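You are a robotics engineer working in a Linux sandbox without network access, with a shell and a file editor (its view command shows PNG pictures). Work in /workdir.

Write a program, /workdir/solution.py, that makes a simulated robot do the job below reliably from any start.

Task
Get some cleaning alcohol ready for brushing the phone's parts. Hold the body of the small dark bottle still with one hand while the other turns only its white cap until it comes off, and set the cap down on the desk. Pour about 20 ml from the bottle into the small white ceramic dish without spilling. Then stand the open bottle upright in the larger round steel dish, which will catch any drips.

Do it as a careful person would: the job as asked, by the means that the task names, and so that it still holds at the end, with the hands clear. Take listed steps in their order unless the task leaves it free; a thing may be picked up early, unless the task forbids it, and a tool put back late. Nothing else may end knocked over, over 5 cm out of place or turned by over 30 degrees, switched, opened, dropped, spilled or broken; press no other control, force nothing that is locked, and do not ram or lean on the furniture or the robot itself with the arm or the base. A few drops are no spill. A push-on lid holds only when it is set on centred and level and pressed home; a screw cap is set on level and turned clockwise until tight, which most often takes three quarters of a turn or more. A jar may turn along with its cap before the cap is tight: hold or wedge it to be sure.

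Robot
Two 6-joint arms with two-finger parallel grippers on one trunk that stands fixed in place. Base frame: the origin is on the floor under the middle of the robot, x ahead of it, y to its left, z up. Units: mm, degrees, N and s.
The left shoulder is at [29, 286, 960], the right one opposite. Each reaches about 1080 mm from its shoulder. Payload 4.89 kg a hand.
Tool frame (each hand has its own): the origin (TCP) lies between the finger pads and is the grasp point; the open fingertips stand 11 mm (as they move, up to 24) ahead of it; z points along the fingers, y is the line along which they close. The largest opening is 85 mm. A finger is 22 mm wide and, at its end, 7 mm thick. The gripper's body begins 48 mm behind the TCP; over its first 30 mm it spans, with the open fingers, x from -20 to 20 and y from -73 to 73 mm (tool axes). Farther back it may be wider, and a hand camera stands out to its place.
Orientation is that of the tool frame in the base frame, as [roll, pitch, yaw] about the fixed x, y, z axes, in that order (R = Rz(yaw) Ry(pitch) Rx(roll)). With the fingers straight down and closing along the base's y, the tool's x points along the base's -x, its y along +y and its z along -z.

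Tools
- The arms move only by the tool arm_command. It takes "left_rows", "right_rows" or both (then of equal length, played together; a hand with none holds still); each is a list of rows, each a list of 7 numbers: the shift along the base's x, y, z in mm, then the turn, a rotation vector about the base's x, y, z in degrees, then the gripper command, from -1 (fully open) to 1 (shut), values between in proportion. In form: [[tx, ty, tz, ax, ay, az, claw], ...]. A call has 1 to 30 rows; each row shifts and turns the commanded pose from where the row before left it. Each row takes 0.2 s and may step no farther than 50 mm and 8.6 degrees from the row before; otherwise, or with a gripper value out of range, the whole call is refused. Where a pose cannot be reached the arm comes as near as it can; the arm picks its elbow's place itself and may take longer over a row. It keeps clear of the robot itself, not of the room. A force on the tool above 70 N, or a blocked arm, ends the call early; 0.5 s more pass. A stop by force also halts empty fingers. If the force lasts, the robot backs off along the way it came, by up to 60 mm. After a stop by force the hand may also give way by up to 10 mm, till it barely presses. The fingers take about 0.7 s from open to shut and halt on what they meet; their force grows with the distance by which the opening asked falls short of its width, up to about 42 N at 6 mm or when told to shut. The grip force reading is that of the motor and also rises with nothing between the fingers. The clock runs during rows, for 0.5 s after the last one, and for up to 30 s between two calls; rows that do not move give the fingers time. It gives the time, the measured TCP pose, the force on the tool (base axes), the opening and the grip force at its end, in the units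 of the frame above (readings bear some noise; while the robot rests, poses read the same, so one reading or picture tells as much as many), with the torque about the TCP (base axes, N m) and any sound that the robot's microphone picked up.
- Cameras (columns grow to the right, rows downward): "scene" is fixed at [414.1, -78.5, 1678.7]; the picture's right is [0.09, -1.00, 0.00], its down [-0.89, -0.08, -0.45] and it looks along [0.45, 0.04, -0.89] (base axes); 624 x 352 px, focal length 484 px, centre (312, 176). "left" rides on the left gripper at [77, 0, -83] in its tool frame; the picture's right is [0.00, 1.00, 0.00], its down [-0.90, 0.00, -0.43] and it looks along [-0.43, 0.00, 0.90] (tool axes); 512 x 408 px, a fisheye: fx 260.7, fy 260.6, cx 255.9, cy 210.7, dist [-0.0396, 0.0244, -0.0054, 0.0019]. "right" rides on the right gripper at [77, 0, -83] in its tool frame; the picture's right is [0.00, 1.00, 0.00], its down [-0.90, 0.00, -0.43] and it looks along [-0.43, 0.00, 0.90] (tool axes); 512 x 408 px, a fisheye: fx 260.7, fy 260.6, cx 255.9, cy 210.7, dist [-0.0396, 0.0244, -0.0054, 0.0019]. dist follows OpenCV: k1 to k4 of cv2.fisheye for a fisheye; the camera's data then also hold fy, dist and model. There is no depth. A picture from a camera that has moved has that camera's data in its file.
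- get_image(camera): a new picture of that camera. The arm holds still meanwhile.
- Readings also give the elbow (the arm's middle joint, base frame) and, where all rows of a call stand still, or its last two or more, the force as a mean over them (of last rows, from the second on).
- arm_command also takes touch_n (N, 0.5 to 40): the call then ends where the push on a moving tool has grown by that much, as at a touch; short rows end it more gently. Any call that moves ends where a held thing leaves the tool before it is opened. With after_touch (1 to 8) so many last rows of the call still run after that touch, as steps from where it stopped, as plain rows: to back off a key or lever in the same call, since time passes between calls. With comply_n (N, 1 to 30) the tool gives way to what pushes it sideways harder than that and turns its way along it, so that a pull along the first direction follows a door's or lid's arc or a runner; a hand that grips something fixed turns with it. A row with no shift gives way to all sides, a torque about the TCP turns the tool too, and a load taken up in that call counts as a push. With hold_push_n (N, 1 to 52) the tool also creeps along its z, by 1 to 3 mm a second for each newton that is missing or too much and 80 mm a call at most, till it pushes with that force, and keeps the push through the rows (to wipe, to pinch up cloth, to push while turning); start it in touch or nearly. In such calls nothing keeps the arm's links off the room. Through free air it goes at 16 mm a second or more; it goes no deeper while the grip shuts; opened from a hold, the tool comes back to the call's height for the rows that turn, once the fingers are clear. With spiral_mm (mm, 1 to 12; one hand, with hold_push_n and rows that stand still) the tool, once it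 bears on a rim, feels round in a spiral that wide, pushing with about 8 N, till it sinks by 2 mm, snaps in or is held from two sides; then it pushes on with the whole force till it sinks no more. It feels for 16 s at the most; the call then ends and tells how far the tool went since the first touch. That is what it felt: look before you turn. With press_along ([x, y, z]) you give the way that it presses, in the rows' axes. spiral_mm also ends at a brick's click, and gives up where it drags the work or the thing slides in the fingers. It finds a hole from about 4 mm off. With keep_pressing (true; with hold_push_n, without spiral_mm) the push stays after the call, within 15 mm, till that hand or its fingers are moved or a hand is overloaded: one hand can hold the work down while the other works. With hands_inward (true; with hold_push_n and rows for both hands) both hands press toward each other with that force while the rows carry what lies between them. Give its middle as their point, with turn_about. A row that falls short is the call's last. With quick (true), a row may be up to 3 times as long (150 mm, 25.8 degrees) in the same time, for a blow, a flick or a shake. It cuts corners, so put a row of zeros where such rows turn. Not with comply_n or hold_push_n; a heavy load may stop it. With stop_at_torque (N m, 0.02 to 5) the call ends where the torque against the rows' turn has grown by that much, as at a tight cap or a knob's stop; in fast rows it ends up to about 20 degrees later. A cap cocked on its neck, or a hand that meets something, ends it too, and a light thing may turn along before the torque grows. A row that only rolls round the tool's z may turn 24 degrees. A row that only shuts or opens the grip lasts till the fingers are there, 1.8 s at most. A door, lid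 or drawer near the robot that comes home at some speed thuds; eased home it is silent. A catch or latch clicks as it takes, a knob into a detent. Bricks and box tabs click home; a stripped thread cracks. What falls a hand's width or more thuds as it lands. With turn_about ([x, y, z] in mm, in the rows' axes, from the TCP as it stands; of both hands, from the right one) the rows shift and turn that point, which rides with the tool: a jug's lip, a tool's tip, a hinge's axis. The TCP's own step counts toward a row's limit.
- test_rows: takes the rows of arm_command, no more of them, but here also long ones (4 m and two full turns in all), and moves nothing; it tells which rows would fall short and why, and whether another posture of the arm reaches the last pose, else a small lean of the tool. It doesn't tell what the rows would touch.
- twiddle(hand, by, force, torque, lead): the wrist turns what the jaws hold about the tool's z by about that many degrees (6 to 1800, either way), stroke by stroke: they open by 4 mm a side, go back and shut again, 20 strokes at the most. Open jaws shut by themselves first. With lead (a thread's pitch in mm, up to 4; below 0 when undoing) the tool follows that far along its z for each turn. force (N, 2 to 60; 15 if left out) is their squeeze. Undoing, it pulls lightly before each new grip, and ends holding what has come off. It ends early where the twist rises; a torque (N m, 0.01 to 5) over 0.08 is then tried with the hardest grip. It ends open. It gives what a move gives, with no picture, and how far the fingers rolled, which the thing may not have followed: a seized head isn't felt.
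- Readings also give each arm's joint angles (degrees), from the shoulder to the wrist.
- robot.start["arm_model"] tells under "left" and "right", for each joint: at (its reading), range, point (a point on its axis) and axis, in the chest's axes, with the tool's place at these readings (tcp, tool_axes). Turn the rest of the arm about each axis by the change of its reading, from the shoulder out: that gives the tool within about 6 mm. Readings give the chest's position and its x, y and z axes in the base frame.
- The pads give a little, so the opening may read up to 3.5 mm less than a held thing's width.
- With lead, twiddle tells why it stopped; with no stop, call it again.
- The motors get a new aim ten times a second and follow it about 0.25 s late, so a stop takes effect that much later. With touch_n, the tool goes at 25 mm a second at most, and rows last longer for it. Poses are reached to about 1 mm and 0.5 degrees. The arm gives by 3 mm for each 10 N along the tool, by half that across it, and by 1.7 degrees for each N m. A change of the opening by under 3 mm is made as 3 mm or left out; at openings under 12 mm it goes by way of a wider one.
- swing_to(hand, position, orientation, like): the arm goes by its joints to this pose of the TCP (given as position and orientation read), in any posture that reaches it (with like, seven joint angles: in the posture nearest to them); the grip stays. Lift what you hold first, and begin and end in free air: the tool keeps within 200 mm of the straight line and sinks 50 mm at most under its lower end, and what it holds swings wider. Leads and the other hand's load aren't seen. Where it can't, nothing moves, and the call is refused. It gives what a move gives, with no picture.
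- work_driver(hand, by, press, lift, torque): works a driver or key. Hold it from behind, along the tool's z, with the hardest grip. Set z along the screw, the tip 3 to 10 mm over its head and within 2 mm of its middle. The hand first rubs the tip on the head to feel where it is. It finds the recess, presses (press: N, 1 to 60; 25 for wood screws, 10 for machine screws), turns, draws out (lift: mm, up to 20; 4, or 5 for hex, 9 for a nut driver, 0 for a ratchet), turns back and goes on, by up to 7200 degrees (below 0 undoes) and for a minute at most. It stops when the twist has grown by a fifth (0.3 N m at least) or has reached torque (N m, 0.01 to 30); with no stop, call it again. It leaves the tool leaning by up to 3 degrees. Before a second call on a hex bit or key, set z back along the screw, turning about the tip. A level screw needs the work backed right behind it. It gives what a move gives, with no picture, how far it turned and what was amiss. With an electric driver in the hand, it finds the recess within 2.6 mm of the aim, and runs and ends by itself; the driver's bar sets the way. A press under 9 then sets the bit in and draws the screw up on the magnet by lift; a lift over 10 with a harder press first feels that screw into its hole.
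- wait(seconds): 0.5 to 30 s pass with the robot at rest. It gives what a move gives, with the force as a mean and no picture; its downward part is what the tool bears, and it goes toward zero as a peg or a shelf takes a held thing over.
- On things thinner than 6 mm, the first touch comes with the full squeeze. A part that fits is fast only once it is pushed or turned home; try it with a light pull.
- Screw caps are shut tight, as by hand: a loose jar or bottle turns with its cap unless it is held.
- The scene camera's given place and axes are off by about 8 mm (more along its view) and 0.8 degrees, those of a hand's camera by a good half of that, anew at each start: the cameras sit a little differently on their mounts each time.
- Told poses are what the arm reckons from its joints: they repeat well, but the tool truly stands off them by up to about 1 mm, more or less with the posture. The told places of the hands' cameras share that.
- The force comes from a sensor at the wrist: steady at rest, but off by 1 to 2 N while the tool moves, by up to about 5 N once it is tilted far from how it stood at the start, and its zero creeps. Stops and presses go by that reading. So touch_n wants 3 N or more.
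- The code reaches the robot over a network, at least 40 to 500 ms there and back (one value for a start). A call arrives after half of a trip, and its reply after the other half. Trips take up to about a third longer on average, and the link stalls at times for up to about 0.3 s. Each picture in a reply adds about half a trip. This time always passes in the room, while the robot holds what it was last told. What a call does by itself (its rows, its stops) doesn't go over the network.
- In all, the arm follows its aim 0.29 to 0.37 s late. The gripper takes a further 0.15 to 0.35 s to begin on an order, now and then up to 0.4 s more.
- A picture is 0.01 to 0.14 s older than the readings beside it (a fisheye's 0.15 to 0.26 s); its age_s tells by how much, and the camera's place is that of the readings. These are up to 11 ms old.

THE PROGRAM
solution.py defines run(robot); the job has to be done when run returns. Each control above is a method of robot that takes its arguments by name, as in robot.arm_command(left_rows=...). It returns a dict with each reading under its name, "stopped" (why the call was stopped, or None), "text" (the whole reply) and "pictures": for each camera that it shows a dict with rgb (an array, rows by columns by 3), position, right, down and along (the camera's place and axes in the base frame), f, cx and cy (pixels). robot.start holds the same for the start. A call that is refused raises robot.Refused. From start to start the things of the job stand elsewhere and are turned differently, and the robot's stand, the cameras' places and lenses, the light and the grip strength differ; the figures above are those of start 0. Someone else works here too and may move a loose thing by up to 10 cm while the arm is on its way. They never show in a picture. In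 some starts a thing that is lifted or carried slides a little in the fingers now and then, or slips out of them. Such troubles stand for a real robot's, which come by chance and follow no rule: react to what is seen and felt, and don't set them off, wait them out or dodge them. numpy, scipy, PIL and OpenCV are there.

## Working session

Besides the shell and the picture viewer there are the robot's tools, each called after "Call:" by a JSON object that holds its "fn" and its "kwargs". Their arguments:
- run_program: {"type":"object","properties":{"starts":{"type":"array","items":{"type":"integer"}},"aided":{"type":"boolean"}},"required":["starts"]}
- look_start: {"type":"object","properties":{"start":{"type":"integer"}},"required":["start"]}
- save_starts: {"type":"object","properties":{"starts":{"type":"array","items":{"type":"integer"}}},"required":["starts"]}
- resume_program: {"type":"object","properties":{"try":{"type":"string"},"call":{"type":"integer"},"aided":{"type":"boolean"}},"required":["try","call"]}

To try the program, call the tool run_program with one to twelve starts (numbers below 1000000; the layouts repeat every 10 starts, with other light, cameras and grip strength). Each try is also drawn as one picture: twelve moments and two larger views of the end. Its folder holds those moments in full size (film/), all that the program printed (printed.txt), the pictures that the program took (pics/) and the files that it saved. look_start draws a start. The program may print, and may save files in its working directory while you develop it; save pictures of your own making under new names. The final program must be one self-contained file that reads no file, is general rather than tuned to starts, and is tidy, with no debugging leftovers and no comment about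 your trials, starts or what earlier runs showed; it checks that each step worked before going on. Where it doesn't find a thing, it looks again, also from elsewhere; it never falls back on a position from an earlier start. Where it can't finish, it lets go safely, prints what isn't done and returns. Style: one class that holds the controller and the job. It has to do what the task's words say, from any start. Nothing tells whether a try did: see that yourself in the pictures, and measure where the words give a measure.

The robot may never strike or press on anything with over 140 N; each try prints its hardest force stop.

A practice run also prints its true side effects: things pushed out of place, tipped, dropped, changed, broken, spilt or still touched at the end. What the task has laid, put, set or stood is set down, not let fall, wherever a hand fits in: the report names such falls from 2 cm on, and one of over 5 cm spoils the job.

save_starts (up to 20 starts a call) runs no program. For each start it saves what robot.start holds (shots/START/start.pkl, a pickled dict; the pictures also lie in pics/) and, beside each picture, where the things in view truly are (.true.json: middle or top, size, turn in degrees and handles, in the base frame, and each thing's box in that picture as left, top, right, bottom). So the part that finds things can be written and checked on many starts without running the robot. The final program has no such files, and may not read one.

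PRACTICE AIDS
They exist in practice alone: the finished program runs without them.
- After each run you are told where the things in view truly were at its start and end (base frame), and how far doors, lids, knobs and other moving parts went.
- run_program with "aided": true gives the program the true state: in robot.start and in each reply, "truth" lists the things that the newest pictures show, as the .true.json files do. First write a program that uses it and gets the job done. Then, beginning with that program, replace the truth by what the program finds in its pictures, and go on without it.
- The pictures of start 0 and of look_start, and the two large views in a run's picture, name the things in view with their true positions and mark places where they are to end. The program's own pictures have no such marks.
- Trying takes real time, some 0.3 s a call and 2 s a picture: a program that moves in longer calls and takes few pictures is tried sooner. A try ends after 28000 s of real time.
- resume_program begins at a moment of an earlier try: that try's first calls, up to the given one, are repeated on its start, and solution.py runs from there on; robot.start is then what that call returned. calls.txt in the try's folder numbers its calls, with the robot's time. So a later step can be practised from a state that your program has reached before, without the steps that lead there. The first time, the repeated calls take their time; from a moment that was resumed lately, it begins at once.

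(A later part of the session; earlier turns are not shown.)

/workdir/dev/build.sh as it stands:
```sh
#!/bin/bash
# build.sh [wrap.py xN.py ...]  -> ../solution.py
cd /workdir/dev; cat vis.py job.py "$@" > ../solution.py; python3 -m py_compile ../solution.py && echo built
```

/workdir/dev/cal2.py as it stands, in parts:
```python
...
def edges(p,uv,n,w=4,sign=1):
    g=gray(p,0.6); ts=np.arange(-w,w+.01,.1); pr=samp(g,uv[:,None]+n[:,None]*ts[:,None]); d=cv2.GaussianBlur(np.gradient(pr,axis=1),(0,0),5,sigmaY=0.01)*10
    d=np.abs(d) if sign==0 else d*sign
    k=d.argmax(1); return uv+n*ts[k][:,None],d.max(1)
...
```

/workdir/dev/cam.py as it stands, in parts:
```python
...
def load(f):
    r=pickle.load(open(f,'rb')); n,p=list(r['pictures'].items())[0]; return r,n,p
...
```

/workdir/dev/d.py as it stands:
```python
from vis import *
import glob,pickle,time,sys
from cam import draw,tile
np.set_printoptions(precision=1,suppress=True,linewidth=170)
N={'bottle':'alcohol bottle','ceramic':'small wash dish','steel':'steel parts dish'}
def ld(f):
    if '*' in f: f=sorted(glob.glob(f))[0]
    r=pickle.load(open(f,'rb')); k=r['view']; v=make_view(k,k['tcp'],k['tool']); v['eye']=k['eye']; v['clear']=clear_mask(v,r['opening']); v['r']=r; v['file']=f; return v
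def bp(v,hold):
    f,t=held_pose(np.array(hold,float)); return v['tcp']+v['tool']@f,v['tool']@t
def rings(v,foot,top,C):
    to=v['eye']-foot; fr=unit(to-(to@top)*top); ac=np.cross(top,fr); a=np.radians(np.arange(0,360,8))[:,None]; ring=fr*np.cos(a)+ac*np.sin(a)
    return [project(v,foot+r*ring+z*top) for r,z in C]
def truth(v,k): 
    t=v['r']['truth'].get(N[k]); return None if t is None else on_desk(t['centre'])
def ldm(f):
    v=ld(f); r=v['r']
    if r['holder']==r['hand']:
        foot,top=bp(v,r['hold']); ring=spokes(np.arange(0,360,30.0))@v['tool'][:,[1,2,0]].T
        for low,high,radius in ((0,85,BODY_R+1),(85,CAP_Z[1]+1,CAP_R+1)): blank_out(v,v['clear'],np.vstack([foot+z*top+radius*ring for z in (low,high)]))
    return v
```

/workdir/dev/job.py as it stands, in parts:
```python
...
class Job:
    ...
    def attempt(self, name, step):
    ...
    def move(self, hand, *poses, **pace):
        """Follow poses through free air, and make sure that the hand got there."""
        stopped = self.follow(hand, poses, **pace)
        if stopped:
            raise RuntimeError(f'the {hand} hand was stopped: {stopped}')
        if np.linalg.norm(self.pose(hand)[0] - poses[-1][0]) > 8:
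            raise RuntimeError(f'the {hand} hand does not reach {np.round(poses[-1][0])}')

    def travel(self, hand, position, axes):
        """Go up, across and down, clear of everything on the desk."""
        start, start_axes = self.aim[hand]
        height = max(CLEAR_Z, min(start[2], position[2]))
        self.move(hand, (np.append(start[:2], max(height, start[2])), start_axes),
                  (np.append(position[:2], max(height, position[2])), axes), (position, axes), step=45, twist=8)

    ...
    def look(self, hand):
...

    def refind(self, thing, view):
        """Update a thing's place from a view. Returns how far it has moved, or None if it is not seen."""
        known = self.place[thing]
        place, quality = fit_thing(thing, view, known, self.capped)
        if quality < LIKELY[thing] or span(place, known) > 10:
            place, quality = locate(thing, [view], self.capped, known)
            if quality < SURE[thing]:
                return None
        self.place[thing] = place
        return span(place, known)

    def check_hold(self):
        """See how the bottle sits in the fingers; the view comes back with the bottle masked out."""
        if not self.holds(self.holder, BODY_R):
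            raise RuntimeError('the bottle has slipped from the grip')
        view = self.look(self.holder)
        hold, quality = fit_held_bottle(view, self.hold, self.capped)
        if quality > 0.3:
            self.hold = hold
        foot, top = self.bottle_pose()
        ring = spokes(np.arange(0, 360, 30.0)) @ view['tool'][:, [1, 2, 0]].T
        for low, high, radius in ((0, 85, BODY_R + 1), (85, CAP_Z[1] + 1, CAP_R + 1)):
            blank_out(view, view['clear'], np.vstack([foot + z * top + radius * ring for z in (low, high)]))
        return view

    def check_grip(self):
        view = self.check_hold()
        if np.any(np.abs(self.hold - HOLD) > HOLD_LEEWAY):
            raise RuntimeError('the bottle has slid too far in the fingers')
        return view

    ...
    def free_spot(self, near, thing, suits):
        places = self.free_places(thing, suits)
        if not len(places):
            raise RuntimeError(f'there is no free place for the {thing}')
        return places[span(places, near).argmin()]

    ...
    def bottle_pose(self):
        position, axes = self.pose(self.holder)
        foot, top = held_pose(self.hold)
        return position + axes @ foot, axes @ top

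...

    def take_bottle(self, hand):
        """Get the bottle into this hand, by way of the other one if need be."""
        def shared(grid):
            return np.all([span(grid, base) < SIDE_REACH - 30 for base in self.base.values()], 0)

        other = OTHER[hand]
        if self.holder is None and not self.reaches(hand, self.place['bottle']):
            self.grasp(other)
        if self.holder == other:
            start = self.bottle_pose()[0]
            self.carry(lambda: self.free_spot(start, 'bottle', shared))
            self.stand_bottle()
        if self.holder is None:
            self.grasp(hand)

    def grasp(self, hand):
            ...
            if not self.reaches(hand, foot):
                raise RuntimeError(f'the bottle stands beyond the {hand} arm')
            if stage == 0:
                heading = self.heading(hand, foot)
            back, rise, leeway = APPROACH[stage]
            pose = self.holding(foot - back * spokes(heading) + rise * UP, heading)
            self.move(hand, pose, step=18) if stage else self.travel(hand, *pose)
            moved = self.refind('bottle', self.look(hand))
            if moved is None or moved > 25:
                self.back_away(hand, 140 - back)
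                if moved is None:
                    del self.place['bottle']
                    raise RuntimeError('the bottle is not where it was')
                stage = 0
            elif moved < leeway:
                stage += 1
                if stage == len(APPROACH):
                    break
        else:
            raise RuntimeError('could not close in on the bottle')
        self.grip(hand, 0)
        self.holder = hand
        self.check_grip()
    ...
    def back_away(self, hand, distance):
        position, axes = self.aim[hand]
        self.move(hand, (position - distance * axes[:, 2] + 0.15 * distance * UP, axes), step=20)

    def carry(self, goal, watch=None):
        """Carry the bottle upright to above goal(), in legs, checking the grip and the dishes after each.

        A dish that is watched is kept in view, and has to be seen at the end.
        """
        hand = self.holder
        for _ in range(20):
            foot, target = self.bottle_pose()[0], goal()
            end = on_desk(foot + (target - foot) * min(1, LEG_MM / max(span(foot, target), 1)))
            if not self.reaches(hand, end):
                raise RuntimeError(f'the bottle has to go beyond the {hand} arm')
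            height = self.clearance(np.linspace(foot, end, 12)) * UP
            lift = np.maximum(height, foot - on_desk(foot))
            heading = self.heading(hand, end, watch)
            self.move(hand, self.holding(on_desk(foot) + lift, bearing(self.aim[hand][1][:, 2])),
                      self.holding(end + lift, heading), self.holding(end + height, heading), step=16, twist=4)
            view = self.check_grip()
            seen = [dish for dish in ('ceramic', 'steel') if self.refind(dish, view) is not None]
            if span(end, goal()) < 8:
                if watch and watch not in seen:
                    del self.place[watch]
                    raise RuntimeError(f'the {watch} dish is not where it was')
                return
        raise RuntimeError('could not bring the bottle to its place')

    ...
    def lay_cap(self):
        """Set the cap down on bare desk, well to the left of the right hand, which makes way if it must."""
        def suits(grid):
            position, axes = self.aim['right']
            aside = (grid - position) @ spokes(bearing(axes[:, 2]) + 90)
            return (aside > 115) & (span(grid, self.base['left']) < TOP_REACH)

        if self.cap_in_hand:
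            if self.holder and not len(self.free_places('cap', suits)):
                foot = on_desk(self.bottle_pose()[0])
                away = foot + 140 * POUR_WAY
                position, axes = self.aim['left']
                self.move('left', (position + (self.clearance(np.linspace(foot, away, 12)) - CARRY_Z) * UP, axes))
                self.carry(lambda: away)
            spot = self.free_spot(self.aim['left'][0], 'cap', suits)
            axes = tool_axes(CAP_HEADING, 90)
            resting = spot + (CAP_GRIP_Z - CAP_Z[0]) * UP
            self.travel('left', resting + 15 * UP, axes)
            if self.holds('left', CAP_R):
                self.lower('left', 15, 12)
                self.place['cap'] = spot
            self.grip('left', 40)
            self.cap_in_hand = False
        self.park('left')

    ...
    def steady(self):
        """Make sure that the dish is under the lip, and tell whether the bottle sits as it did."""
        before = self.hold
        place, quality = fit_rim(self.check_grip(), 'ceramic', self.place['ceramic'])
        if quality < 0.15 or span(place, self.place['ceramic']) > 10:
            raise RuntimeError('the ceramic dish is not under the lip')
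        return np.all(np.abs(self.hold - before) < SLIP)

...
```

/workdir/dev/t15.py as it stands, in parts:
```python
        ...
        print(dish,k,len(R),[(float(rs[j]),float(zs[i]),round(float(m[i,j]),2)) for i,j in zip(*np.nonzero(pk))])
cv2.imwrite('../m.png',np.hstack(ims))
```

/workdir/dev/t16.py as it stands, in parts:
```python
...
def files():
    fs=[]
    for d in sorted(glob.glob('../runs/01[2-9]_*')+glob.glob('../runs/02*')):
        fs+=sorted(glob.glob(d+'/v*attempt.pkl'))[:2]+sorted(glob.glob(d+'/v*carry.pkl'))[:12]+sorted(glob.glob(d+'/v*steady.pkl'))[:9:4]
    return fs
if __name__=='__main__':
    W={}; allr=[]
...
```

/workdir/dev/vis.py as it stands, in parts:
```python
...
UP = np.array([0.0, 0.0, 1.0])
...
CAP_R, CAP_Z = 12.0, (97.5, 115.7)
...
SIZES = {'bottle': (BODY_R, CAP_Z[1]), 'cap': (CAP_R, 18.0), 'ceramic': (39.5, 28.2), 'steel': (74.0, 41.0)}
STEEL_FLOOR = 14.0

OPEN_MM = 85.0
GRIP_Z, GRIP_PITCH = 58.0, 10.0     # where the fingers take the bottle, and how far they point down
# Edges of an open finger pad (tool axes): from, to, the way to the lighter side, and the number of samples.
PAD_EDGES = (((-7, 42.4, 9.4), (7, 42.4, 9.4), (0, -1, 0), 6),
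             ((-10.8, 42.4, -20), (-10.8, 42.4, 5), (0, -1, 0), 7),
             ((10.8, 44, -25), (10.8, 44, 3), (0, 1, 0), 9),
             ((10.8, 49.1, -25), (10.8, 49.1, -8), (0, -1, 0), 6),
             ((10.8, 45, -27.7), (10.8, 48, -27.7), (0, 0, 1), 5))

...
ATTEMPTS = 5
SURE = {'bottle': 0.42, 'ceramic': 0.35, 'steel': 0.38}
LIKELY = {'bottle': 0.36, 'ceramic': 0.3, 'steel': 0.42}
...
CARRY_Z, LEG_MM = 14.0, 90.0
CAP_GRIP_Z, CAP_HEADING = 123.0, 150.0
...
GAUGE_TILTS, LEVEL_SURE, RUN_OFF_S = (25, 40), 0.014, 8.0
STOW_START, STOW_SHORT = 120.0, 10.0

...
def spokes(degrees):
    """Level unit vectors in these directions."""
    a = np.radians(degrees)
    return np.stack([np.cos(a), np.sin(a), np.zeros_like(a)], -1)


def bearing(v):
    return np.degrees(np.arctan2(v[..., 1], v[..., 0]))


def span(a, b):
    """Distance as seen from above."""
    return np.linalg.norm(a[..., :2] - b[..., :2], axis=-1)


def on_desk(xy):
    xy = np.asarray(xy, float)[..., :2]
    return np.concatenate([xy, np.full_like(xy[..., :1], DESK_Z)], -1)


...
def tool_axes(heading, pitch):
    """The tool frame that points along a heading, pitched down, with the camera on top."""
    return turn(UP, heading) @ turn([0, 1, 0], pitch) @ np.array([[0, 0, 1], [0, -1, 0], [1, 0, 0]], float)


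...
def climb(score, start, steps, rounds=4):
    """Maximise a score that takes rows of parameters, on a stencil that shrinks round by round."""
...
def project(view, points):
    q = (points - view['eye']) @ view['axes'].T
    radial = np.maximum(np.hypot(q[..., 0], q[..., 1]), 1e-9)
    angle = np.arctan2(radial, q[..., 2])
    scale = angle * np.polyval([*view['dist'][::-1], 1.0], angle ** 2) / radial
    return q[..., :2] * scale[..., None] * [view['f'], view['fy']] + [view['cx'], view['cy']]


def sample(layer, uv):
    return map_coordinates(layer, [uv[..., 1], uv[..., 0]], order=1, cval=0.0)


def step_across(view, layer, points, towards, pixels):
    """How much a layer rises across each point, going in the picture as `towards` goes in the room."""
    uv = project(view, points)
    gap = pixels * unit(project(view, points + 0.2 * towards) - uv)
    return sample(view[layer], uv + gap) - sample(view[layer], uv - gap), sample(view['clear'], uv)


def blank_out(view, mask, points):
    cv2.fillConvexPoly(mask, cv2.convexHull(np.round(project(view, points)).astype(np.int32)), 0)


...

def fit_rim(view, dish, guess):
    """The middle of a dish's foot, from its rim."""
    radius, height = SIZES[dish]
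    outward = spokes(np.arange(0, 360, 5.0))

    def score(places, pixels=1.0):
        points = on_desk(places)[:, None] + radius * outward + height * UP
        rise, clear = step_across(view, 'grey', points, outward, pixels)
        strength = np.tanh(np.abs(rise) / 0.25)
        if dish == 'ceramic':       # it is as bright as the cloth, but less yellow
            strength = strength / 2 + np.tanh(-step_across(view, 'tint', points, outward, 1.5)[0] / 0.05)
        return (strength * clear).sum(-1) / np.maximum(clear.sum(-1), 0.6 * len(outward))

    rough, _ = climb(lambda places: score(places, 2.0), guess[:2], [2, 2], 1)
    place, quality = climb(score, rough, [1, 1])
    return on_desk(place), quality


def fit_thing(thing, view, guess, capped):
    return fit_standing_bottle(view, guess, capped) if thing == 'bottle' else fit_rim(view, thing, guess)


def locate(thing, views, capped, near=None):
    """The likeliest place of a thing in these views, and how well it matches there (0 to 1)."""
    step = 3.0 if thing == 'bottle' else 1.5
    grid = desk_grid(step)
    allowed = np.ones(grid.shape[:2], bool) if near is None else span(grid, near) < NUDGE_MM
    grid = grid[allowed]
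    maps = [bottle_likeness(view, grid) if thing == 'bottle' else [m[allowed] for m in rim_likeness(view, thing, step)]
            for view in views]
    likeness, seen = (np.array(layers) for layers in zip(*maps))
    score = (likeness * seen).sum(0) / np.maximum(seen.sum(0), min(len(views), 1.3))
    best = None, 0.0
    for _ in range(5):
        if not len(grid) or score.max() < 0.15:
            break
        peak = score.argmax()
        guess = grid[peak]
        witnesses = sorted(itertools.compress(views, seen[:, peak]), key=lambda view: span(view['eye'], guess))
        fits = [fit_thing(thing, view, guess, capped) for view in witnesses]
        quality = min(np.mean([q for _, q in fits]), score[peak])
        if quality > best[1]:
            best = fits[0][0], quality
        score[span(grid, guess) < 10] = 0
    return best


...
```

```bash
cd /workdir/dev
cat > t17.py <<'E'
from t16 import *
import importlib
def crop(v,P,dish,txt):
    R,H=SIZES[dish]; uv=project(v,P+R*spokes(np.arange(0,360,15.))+H*UP); c=np.clip(uv.mean(0),-50,500); h=int(min(max(np.ptp(uv,axis=0).max()*0.9,30),200))
    im=cv2.copyMakeBorder(v['rgb'][:,:,::-1].copy(),300,300,300,300,0); x,y=(c+300).astype(int); k=180/(2*h)
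    im=cv2.resize(im[y-h:y+h,x-h:x+h],(180,180),interpolation=cv2.INTER_CUBIC)
    for p in (uv+300-[x-h,y-h]+.5)*k: cv2.circle(im,(int(p[0]),int(p[1])),1,(0,0,255),-1)
    cv2.putText(im,txt,(2,12),0,.4,(0,160,0),1); return im
def pick(R,n):
    seen={};o=[]
    for r in R:
        k=r[0].split('/')[2]
        if seen.get(k,0)<1: o.append(r); seen[k]=seen.get(k,0)+1
    return o[:n]
if __name__=='__main__':
    allr,W=pickle.load(open('t16.pkl','rb')); rows=[]
    for dish in W:
        w=W[dish]
        for y in (0,1):
            R=pick(sorted([r for r in allr if r[1]==dish and r[2]==y],key=lambda r:(2*y-1)*(r[8]@w)),8)
            rows.append([crop(ldm(r[0]),r[3],dish,f"{r[0].split('/')[2][-2:]} {r[0].split('/')[3][1:4]} q{r[8]@w:.2f} l{r[7]:.2f} e{r[4]:.0f}") for r in R])
    cv2.imwrite('../m.png',np.vstack([np.hstack(r) for r in rows]))
E
python3 t17.py
```

```text
(no output)
```

View /workdir/m.png

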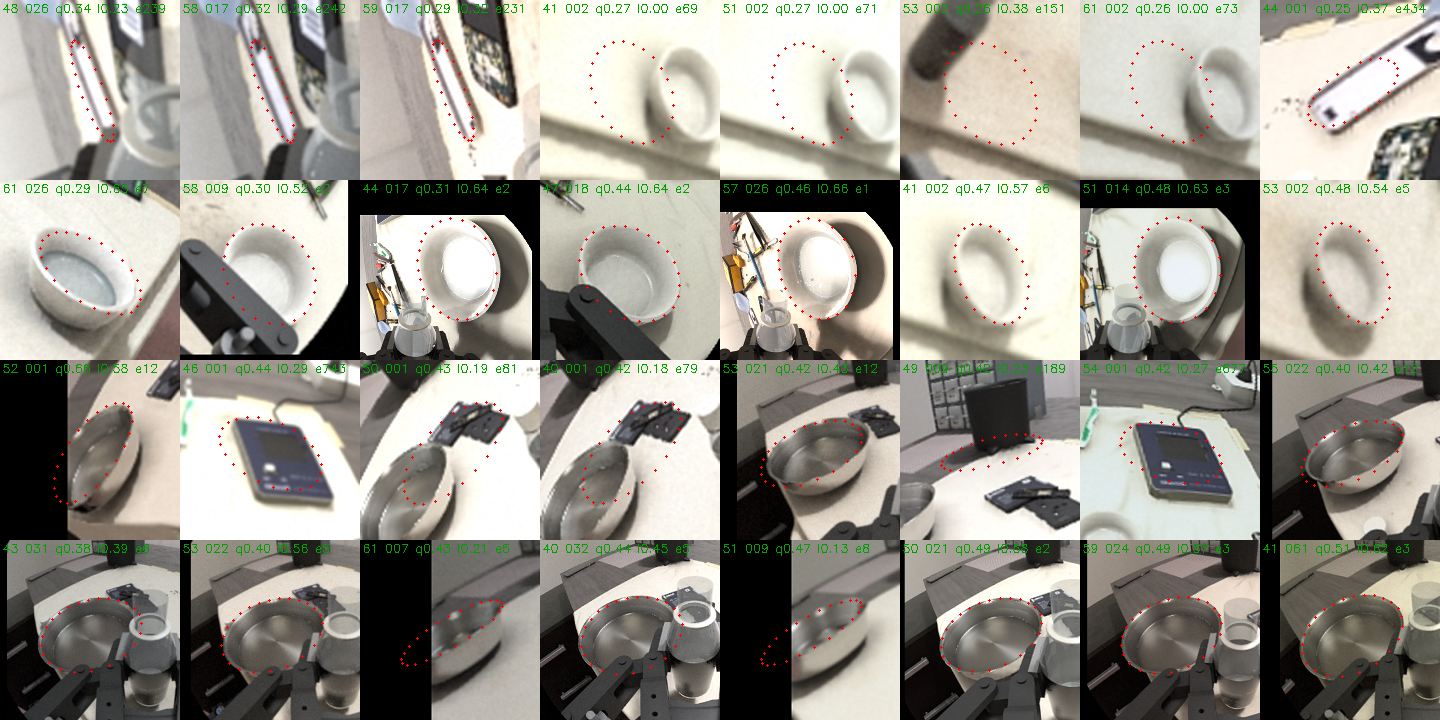

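```bash
cd /workdir/dev; cp vis.py vis_old2.py
python3 - <<'E'
s=open('vis.py').read()
def rep(a,b,cnt=1):
    global s
    assert s.count(a)>=1,a
    s=s.replace(a,b,cnt)
def between(a,b,new):
    global s
    i=s.index(a); j=s.index(b,i); s=s[:i]+new+s[j:]
rep("STEEL_FLOOR = 14.0\n",'''STEEL_FLOOR = 14.0
# The round edges of the dishes: radius, height, the part that shows (from the far side round to either hand),
# what the picture does across it going outward, and its weight.
DISH_EDGES = {'ceramic': ((39.5, 28.2, (110, 180), 'darker', 0.2), (39.5, 28.2, (70, 180), 'yellower', 0.2),
                          (36, 28.6, (0, 180), 'lighter', 0.3), (27, 10, (0, 70), 'darker', 0.22),
                          (34, 10, (120, 180), 'darker', 0.08)),
              'steel': ((74, 41, (0, 180), 'either', 0.4), (72, 37, (0, 70), 'lighter', 0.15),
                        (63, 14, (0, 60), 'either', 0.15), (62, 8, (80, 180), 'darker', 0.22),
                        (66, 1, (120, 180), 'lighter', 0.08))}
''')
between("def fit_rim(","def fit_thing(",'''def fit_dish(view, dish, guess):
    """The middle of a dish's foot, from its round edges."""
    def score(places, pixels=1.3):
        total = 0
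        for radius, height, part, change, weight in DISH_EDGES[dish]:
            angles = np.arange(part[0] + 4, part[1], 8.0)
            outward = spokes(bearing(guess - view['eye']) + np.concatenate([angles, -angles]))
            layer, scale = ('tint', 0.04) if change == 'yellower' else ('grey', 0.15)
            rise, clear = step_across(view, layer, on_desk(places)[:, None] + radius * outward + height * UP,
                                      outward, pixels)
            rise = {'lighter': rise, 'either': np.abs(rise)}.get(change, -rise)
            total += weight * (np.tanh(rise / scale) * clear).sum(-1) / (0.4 * len(outward) + 0.6 * clear.sum(-1))
        return total

    rough, _ = climb(lambda places: score(places, 2.5), guess[:2], [2, 2], 1)
    place, quality = climb(score, rough, [1, 1])
    return on_desk(place), quality


''')
rep("fit_rim(view, thing, guess)","fit_dish(view, thing, guess)")
rep("quality = min(np.mean([q for _, q in fits]), score[peak])","quality = (np.mean([q for _, q in fits]) + score[peak]) / 2")
open('vis.py','w').write(s)
for f in ('job.py','wrap.py'):
    s=open(f).read().replace('fit_rim','fit_dish'); open(f,'w').write(s)
E
cat > t18.py <<'E'
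from d import *
import vis
from multiprocessing import Pool
def hide(v,T,thing):
    v=dict(v,clear=v['clear'].copy()); R,H=SIZES[thing]; o=spokes(np.arange(0,360,20.))*(R+4)
    blank_out(v,v['clear'],np.vstack([T+o,T+o+H*UP])); return v
def survey(d):
    V=[ld(f) for f in sorted(glob.glob(d+'/v*attempt.pkl'))[:2]]; out=[]
    for t in N:
        T=truth(V[1],t); p,q=locate(t,V,True); _,fq=locate(t,[hide(v,T,t) for v in V],True); out.append((d,t,q,span(p,T),fq))
    return out
def one(f):
    v=ldm(f); out=[]; rng=np.random.default_rng(len(f)+int(f.split('/v')[1][:3])); cp=v['r']['capped']
    for t in (['bottle'] if 'take_bottle' in f else ['ceramic','steel']):
        T=truth(v,t)
        if T is None or span(T,v['eye'])>480: continue
        R,H=SIZES[t]; share=sample(v['clear'],project(v,T+R*spokes(np.arange(0,360,5.))+H*UP)).mean()
        if t=='bottle' and v['r']['truth'][N[t]]['centre'][2]>815: continue
        p,q=fit_thing(t,v,T+rng.normal(0,2,3)*[1,1,0],cp); fl=0
        for k in range(8):
            g=T+rng.uniform(25,100)*spokes(rng.uniform(0,360)); pp,qq=fit_thing(t,v,g,cp)
            if span(pp,g)<10: fl=max(fl,qq)
        lp,lq=locate(t,[v],cp,g); _,fq=locate(t,[hide(v,T,t)],cp,g)
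        out.append((f,t,share,q,span(p,T),fl,lq,99 if lp is None else span(lp,T),fq,span(T,v['tcp']),cp))
    return out
if __name__=='__main__':
    D=sorted(glob.glob('../runs/01[2-9]_*')+glob.glob('../runs/02*')); fs=[]
    for d in D: fs+=sorted(glob.glob(d+'/v*take_bottle.pkl'))[:9]+sorted(glob.glob(d+'/v*carry.pkl'))[:12]+sorted(glob.glob(d+'/v*steady.pkl'))[:9:4]
    with Pool(2) as P: S=sum(P.map(survey,D),[]); res=sum(P.map(one,fs),[])
    pickle.dump((S,res),open('t18.pkl','wb')); pc=lambda x,q: np.round(np.percentile(x,q),2).tolist() if len(x) else None
    for t in N:
        R=[r for r in S if r[1]==t]; print('survey',t,'q',pc([r[2] for r in R],[0,10,50]),'err',pc([r[3] for r in R],[50,100]),'false',pc([r[4] for r in R],[50,90,100]))
    G=[(f'bottle cap{c} d{lo}',[r for r in res if r[1]=='bottle' and r[10]==c and lo<=r[9]<hi]) for c in (True,False) for lo,hi in ((0,25),(25,80),(80,400))]
    G+=[(t+' '+tag,[r for r in res if r[1]==t and tag in r[0]]) for t,tag in (('ceramic','carry'),('ceramic','steady'),('steel','carry'))]
    for n,R in G:
        V=[r for r in R if r[2]>.7 or r[1]=='bottle']
        print(n,len(V),'/',len(R),'q',pc([r[3] for r in V],[0,5,50]),'err',pc([r[4] for r in V],[50,100]),'falselocal',pc([r[5] for r in R],[90,100]),'| locate q',pc([r[6] for r in V if r[7]<10],[0,5,50]),'missed',sum(r[7]>=10 for r in V),'wrong q',pc([r[6] for r in R if r[7]>=10],[90,100]),'hidden',pc([r[8] for r in R],[90,100]))
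E
time python3 t18.py
```

```text
survey bottle q [0.63, 0.7, 0.77] err [2.13, 4.6] false [0.44, 0.54, 0.54]
survey ceramic q [0.48, 0.56, 0.65] err [1.86, 4.95] false [0.23, 0.29, 0.34]
survey steel q [0.54, 0.56, 0.61] err [2.67, 9.24] false [0.3, 0.38, 0.39]
bottle capTrue d0 23 / 23 q [0.38, 0.44, 0.56] err [0.55, 1.88] falselocal [0.36, 0.41] | locate q [0.32, 0.34, 0.54] missed 4 wrong q [0.34, 0.35] hidden [0.28, 0.34]
bottle capTrue d25 23 / 23 q [0.59, 0.62, 0.72] err [0.75, 2.04] falselocal [0.35, 0.39] | locate q [0.68, 0.68, 0.74] missed 0 wrong q None hidden [0.45, 0.49]
bottle capTrue d80 23 / 23 q [0.56, 0.65, 0.72] err [1.29, 3.01] falselocal [0.31, 0.35] | locate q [0.71, 0.75, 0.78] missed 0 wrong q None hidden [0.46, 0.56]
bottle capFalse d0 26 / 26 q [0.41, 0.44, 0.59] err [0.68, 2.07] falselocal [0.27, 0.3] | locate q [0.46, 0.49, 0.58] missed 1 wrong q [0.37, 0.37] hidden [0.37, 0.39]
bottle capFalse d25 26 / 26 q [0.6, 0.65, 0.71] err [0.8, 2.24] falselocal [0.22, 0.25] | locate q [0.61, 0.68, 0.75] missed 0 wrong q None hidden [0.45, 0.48]
bottle capFalse d80 26 / 26 q [0.6, 0.61, 0.7] err [1.49, 3.73] falselocal [0.28, 0.34] | locate q [0.68, 0.69, 0.76] missed 0 wrong q None hidden [0.48, 0.5]
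ceramic carry 58 / 172 q [0.47, 0.52, 0.59] err [1.81, 3.67] falselocal [0.13, 0.21] | locate q [0.49, 0.52, 0.61] missed 0 wrong q [0.17, 0.26] hidden [0.18, 0.26]
ceramic steady 53 / 53 q [0.43, 0.46, 0.52] err [1.89, 3.08] falselocal [0.17, 0.18] | locate q [0.52, 0.55, 0.6] missed 0 wrong q None hidden [0.19, 0.21]
steel carry 43 / 173 q [0.52, 0.56, 0.65] err [2.49, 8.73] falselocal [0.3, 0.37] | locate q [0.45, 0.54, 0.63] missed 0 wrong q [0.22, 0.25] hidden [0.25, 0.31]
real	1m11.322s
user	2m9.066s
sys	0m4.314s
```

```bash
cd /workdir/dev; python3 - <<'E'
import pickle,numpy as np
S,res=pickle.load(open('t18.pkl','rb'))
for t,lo,hi in (('steel',100,135),('steel',135,180),('ceramic',100,135)):
    R=[r for r in res if r[1]==t and lo<r[9]<hi and 'carry' in r[0]]
    print(t,lo,hi,' '.join(f"{r[0].split('/')[2][-2:]}{r[0].split('/')[3][5]}:{r[2]:.2f}/{r[3]:.2f}/{r[6]:.2f}" for r in sorted(R,key=lambda r:r[3])[:22]))
E
cd ..; for d in runs/014_*; do tail -22 $d/log.txt | grep -E 'fit (bottle|steel)|locate' | tail -3 | cut -c1-70 | tr '\n' ' '; echo; done
```

```text
steel 100 135 43r:0.62/0.48/0.47 55r:0.60/0.48/0.50 43r:0.62/0.49/0.49 43r:0.60/0.49/0.49 53r:0.68/0.50/0.53 59r:0.69/0.52/0.55 47l:0.65/0.52/0.54 50r:0.58/0.52/0.56 41l:0.73/0.52/0.57 41l:0.74/0.53/0.58 40r:0.64/0.53/0.59 42r:0.58/0.54/0.52 40r:0.62/0.55/0.59 54r:0.63/0.55/0.57 40r:0.63/0.55/0.58 56r:0.58/0.56/0.58 58l:0.65/0.56/0.56 42r:0.57/0.56/0.52 42r:0.58/0.56/0.53 57l:0.68/0.56/0.57 48l:0.74/0.56/0.61 52r:0.62/0.56/0.56
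steel 135 180 47l:0.33/0.35/0.00 57l:0.35/0.38/0.20 50r:0.88/0.58/0.57 54r:0.98/0.58/0.64 58l:0.85/0.59/0.66 52r:0.92/0.59/0.63 40r:0.88/0.60/0.60 48l:0.90/0.61/0.65 41l:1.00/0.63/0.56 42r:1.00/0.63/0.69 59r:1.00/0.65/0.68 61l:1.00/0.69/0.67
ceramic 100 135 59r:0.00/0.00/0.00 49r:0.27/0.10/0.00 58r:0.28/0.12/0.18 48r:0.27/0.15/0.18 47r:0.29/0.20/0.17 61r:0.36/0.24/0.11 47r:0.30/0.24/0.18 57r:0.36/0.25/0.19 41r:0.45/0.26/0.26 58r:0.67/0.43/0.47 47r:0.79/0.47/0.55 46r:1.00/0.51/0.50 51r:1.00/0.51/0.56 53r:1.00/0.53/0.57 46r:1.00/0.54/0.53 46r:1.00/0.54/0.51 40r:0.93/0.54/0.58 51r:1.00/0.55/0.59 44r:1.00/0.55/0.58 54r:1.00/0.55/0.58 49r:0.92/0.55/0.64 46r:1.00/0.55/0.55
   locate steel 1 None 0.00     fit steel [828.2 180.6] 0.55 err [ 3.2 -0.4]    fit bottle [821.8 181.4] 0.75 err [1.8 1.4] 
   locate steel 1 None 0.00     fit steel [818.8 243. ] 0.68 err [-0.2  1. ]    fit bottle [811.1 239.4] 0.70 err [0.1 0.4] 
   locate steel 1 [874.  198.5] 0.30 err [  3.  134.5]    fit steel [871.   65.6] 0.57 err [0.  1.6]    fit bottle [857.4  63.2] 0.75 err [0.4 1.2] 
   locate steel 1 [825.6 299.4] 0.25 err [ 15.6 108.4]    fit steel [813.9 190.4] 0.57 err [ 3.9 -0.6]    fit bottle [801.1 187. ] 0.78 err [1.1 1. ] 
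   locate steel 1 [903.5 251.5] 0.19 err [127.5  23.5]    fit steel [775.  229.4] 0.67 err [-1.   1.4]    fit bottle [763.8 221. ] 0.74 err [-1.2  1. ] 
   locate steel 1 None 0.00     fit steel [773.8 223.9] 0.73 err [-0.2 -0.1]    fit bottle [766.3 221.8] 0.76 err [ 0.3 -0.2] 
   locate steel 1 None 0.00     fit steel [864.2 340.1] 0.68 err [-1.8  0.1]    fit bottle [855.1 340.4] 0.80 err [0.1 0.4] 
   locate steel 1 None 0.00     fit steel [826.9 281.5] 0.62 err [ 1.9 -1.5]    fit bottle [816.4 284.4] 0.90 err [1.4 0.4] 
   locate steel 1 [887.9 145.5] 0.16 err [ 70.9 -88.5]    fit steel [818.6 232.9] 0.67 err [ 1.6 -1.1]    fit bottle [809.4 220.8] 0.67 err [ 0.4 -0.2] 
   locate steel 1 [910.2 206.2] 0.16 err [  31.2 -117.8]    fit steel [877.8 324.2] 0.59 err [-1.2  0.2]    fit bottle [869.3 322.9] 0.79 err [ 1.3 -0.1] 
```

```bash
cd /workdir/dev
python3 - <<'E'
s=open('job.py').read()
def rep(a,b,cnt=1):
    global s
    assert s.count(a)>=1,a
    s=s.replace(a,b,cnt)
def between(a,b,new):
    global s
    i=s.index(a); j=s.index(b,i); s=s[:i]+new+s[j:]
between("    def refind(","    def check_hold(",'''    def refind(self, thing, view):
        """Update a thing's place from a view. Returns how far it has moved, or None if it is not seen."""
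        known = self.place[thing]
        place, quality = fit_thing(thing, view, known, self.capped)
        between_fingers = thing == 'bottle' and span(known, view['tcp']) < 25
        if quality < (HALF_HIDDEN if between_fingers else LIKELY[thing]) or span(place, known) > 10:
            place, quality = locate(thing, [view], self.capped, known)
            if quality < SURE[thing]:
                return None
        self.place[thing] = place
        return span(place, known)

    def refind_dishes(self, view):
        """Update the places of the dishes near the hand, and return those that are seen."""
        near = [dish for dish in DISH_EDGES if dish in self.place and span(self.place[dish], view['tcp']) < 330]
        return [dish for dish in near if self.refind(dish, view) is not None]

''')
rep('''            if moved is None or moved > 25:
                self.back_away(hand, 140 - back)
                if moved is None:
                    del self.place['bottle']
                    raise RuntimeError('the bottle is not where it was')
                stage = 0
''','''            if moved is None and stage == 0:
                del self.place['bottle']
                raise RuntimeError('the bottle is not where it was')
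            if moved is None or moved > 25:
                self.back_away(hand, 140 - back)
                stage = 0
''')
rep('''        A dish that is watched is kept in view, and has to be seen at the end.
        """
        hand = self.holder
        for _ in range(20):
            foot, target = self.bottle_pose()[0], goal()
            end = on_desk(foot + (target - foot) * min(1, LEG_MM / max(span(foot, target), 1)))
''','''        The hand first turns on the spot toward a dish that is watched, and has to see it at the end.
        """
        hand = self.holder
        for leg in [0] * bool(watch) + [LEG_MM] * 20:
            foot, target = self.bottle_pose()[0], goal()
            end = on_desk(foot + (target - foot) * min(1, leg / max(span(foot, target), 1)))
''')
rep('''            view = self.check_grip()
            seen = [dish for dish in ('ceramic', 'steel') if self.refind(dish, view) is not None]
''','''            seen = self.refind_dishes(self.check_grip())
''')
rep("if quality < 0.15 or span","if quality < LIKELY['ceramic'] or span")
rep('''            spot = self.free_spot(self.aim['left'][0], 'cap', suits)
            axes = tool_axes(CAP_HEADING, 90)
            resting = spot + (CAP_GRIP_Z - CAP_Z[0]) * UP
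            self.travel('left', resting + 15 * UP, axes)
''','''            axes = tool_axes(CAP_HEADING, 90)
            for _ in range(4):
                spot = self.free_spot(self.aim['left'][0], 'cap', suits)
                if span(spot, self.aim['left'][0]) < 12:
                    break
                self.move('left', (np.append(spot[:2], self.aim['left'][0][2]), axes), twist=8)
                self.refind_dishes(self.look('left'))
            self.move('left', (spot + (CAP_GRIP_Z - CAP_Z[0] + 15) * UP, self.aim['left'][1]))
''')
open('job.py','w').write(s)
s=open('vis.py').read()
between("SURE = {","HOLD =",'''SURE = {'bottle': 0.58, 'ceramic': 0.41, 'steel': 0.45}         # the match that finds a thing
LIKELY = {'bottle': 0.47, 'ceramic': 0.3, 'steel': 0.43}       # the match that confirms its known place
HALF_HIDDEN = 0.3                                               # the same for the bottle between the fingers
''')
rep("STOW_START, STOW_SHORT = 120.0, 10.0","STOW_START, STOW_SHORT = 140.0, 10.0")
open('vis.py','w').write(s)
E
./build.sh wrap.py
```

```text
built
```

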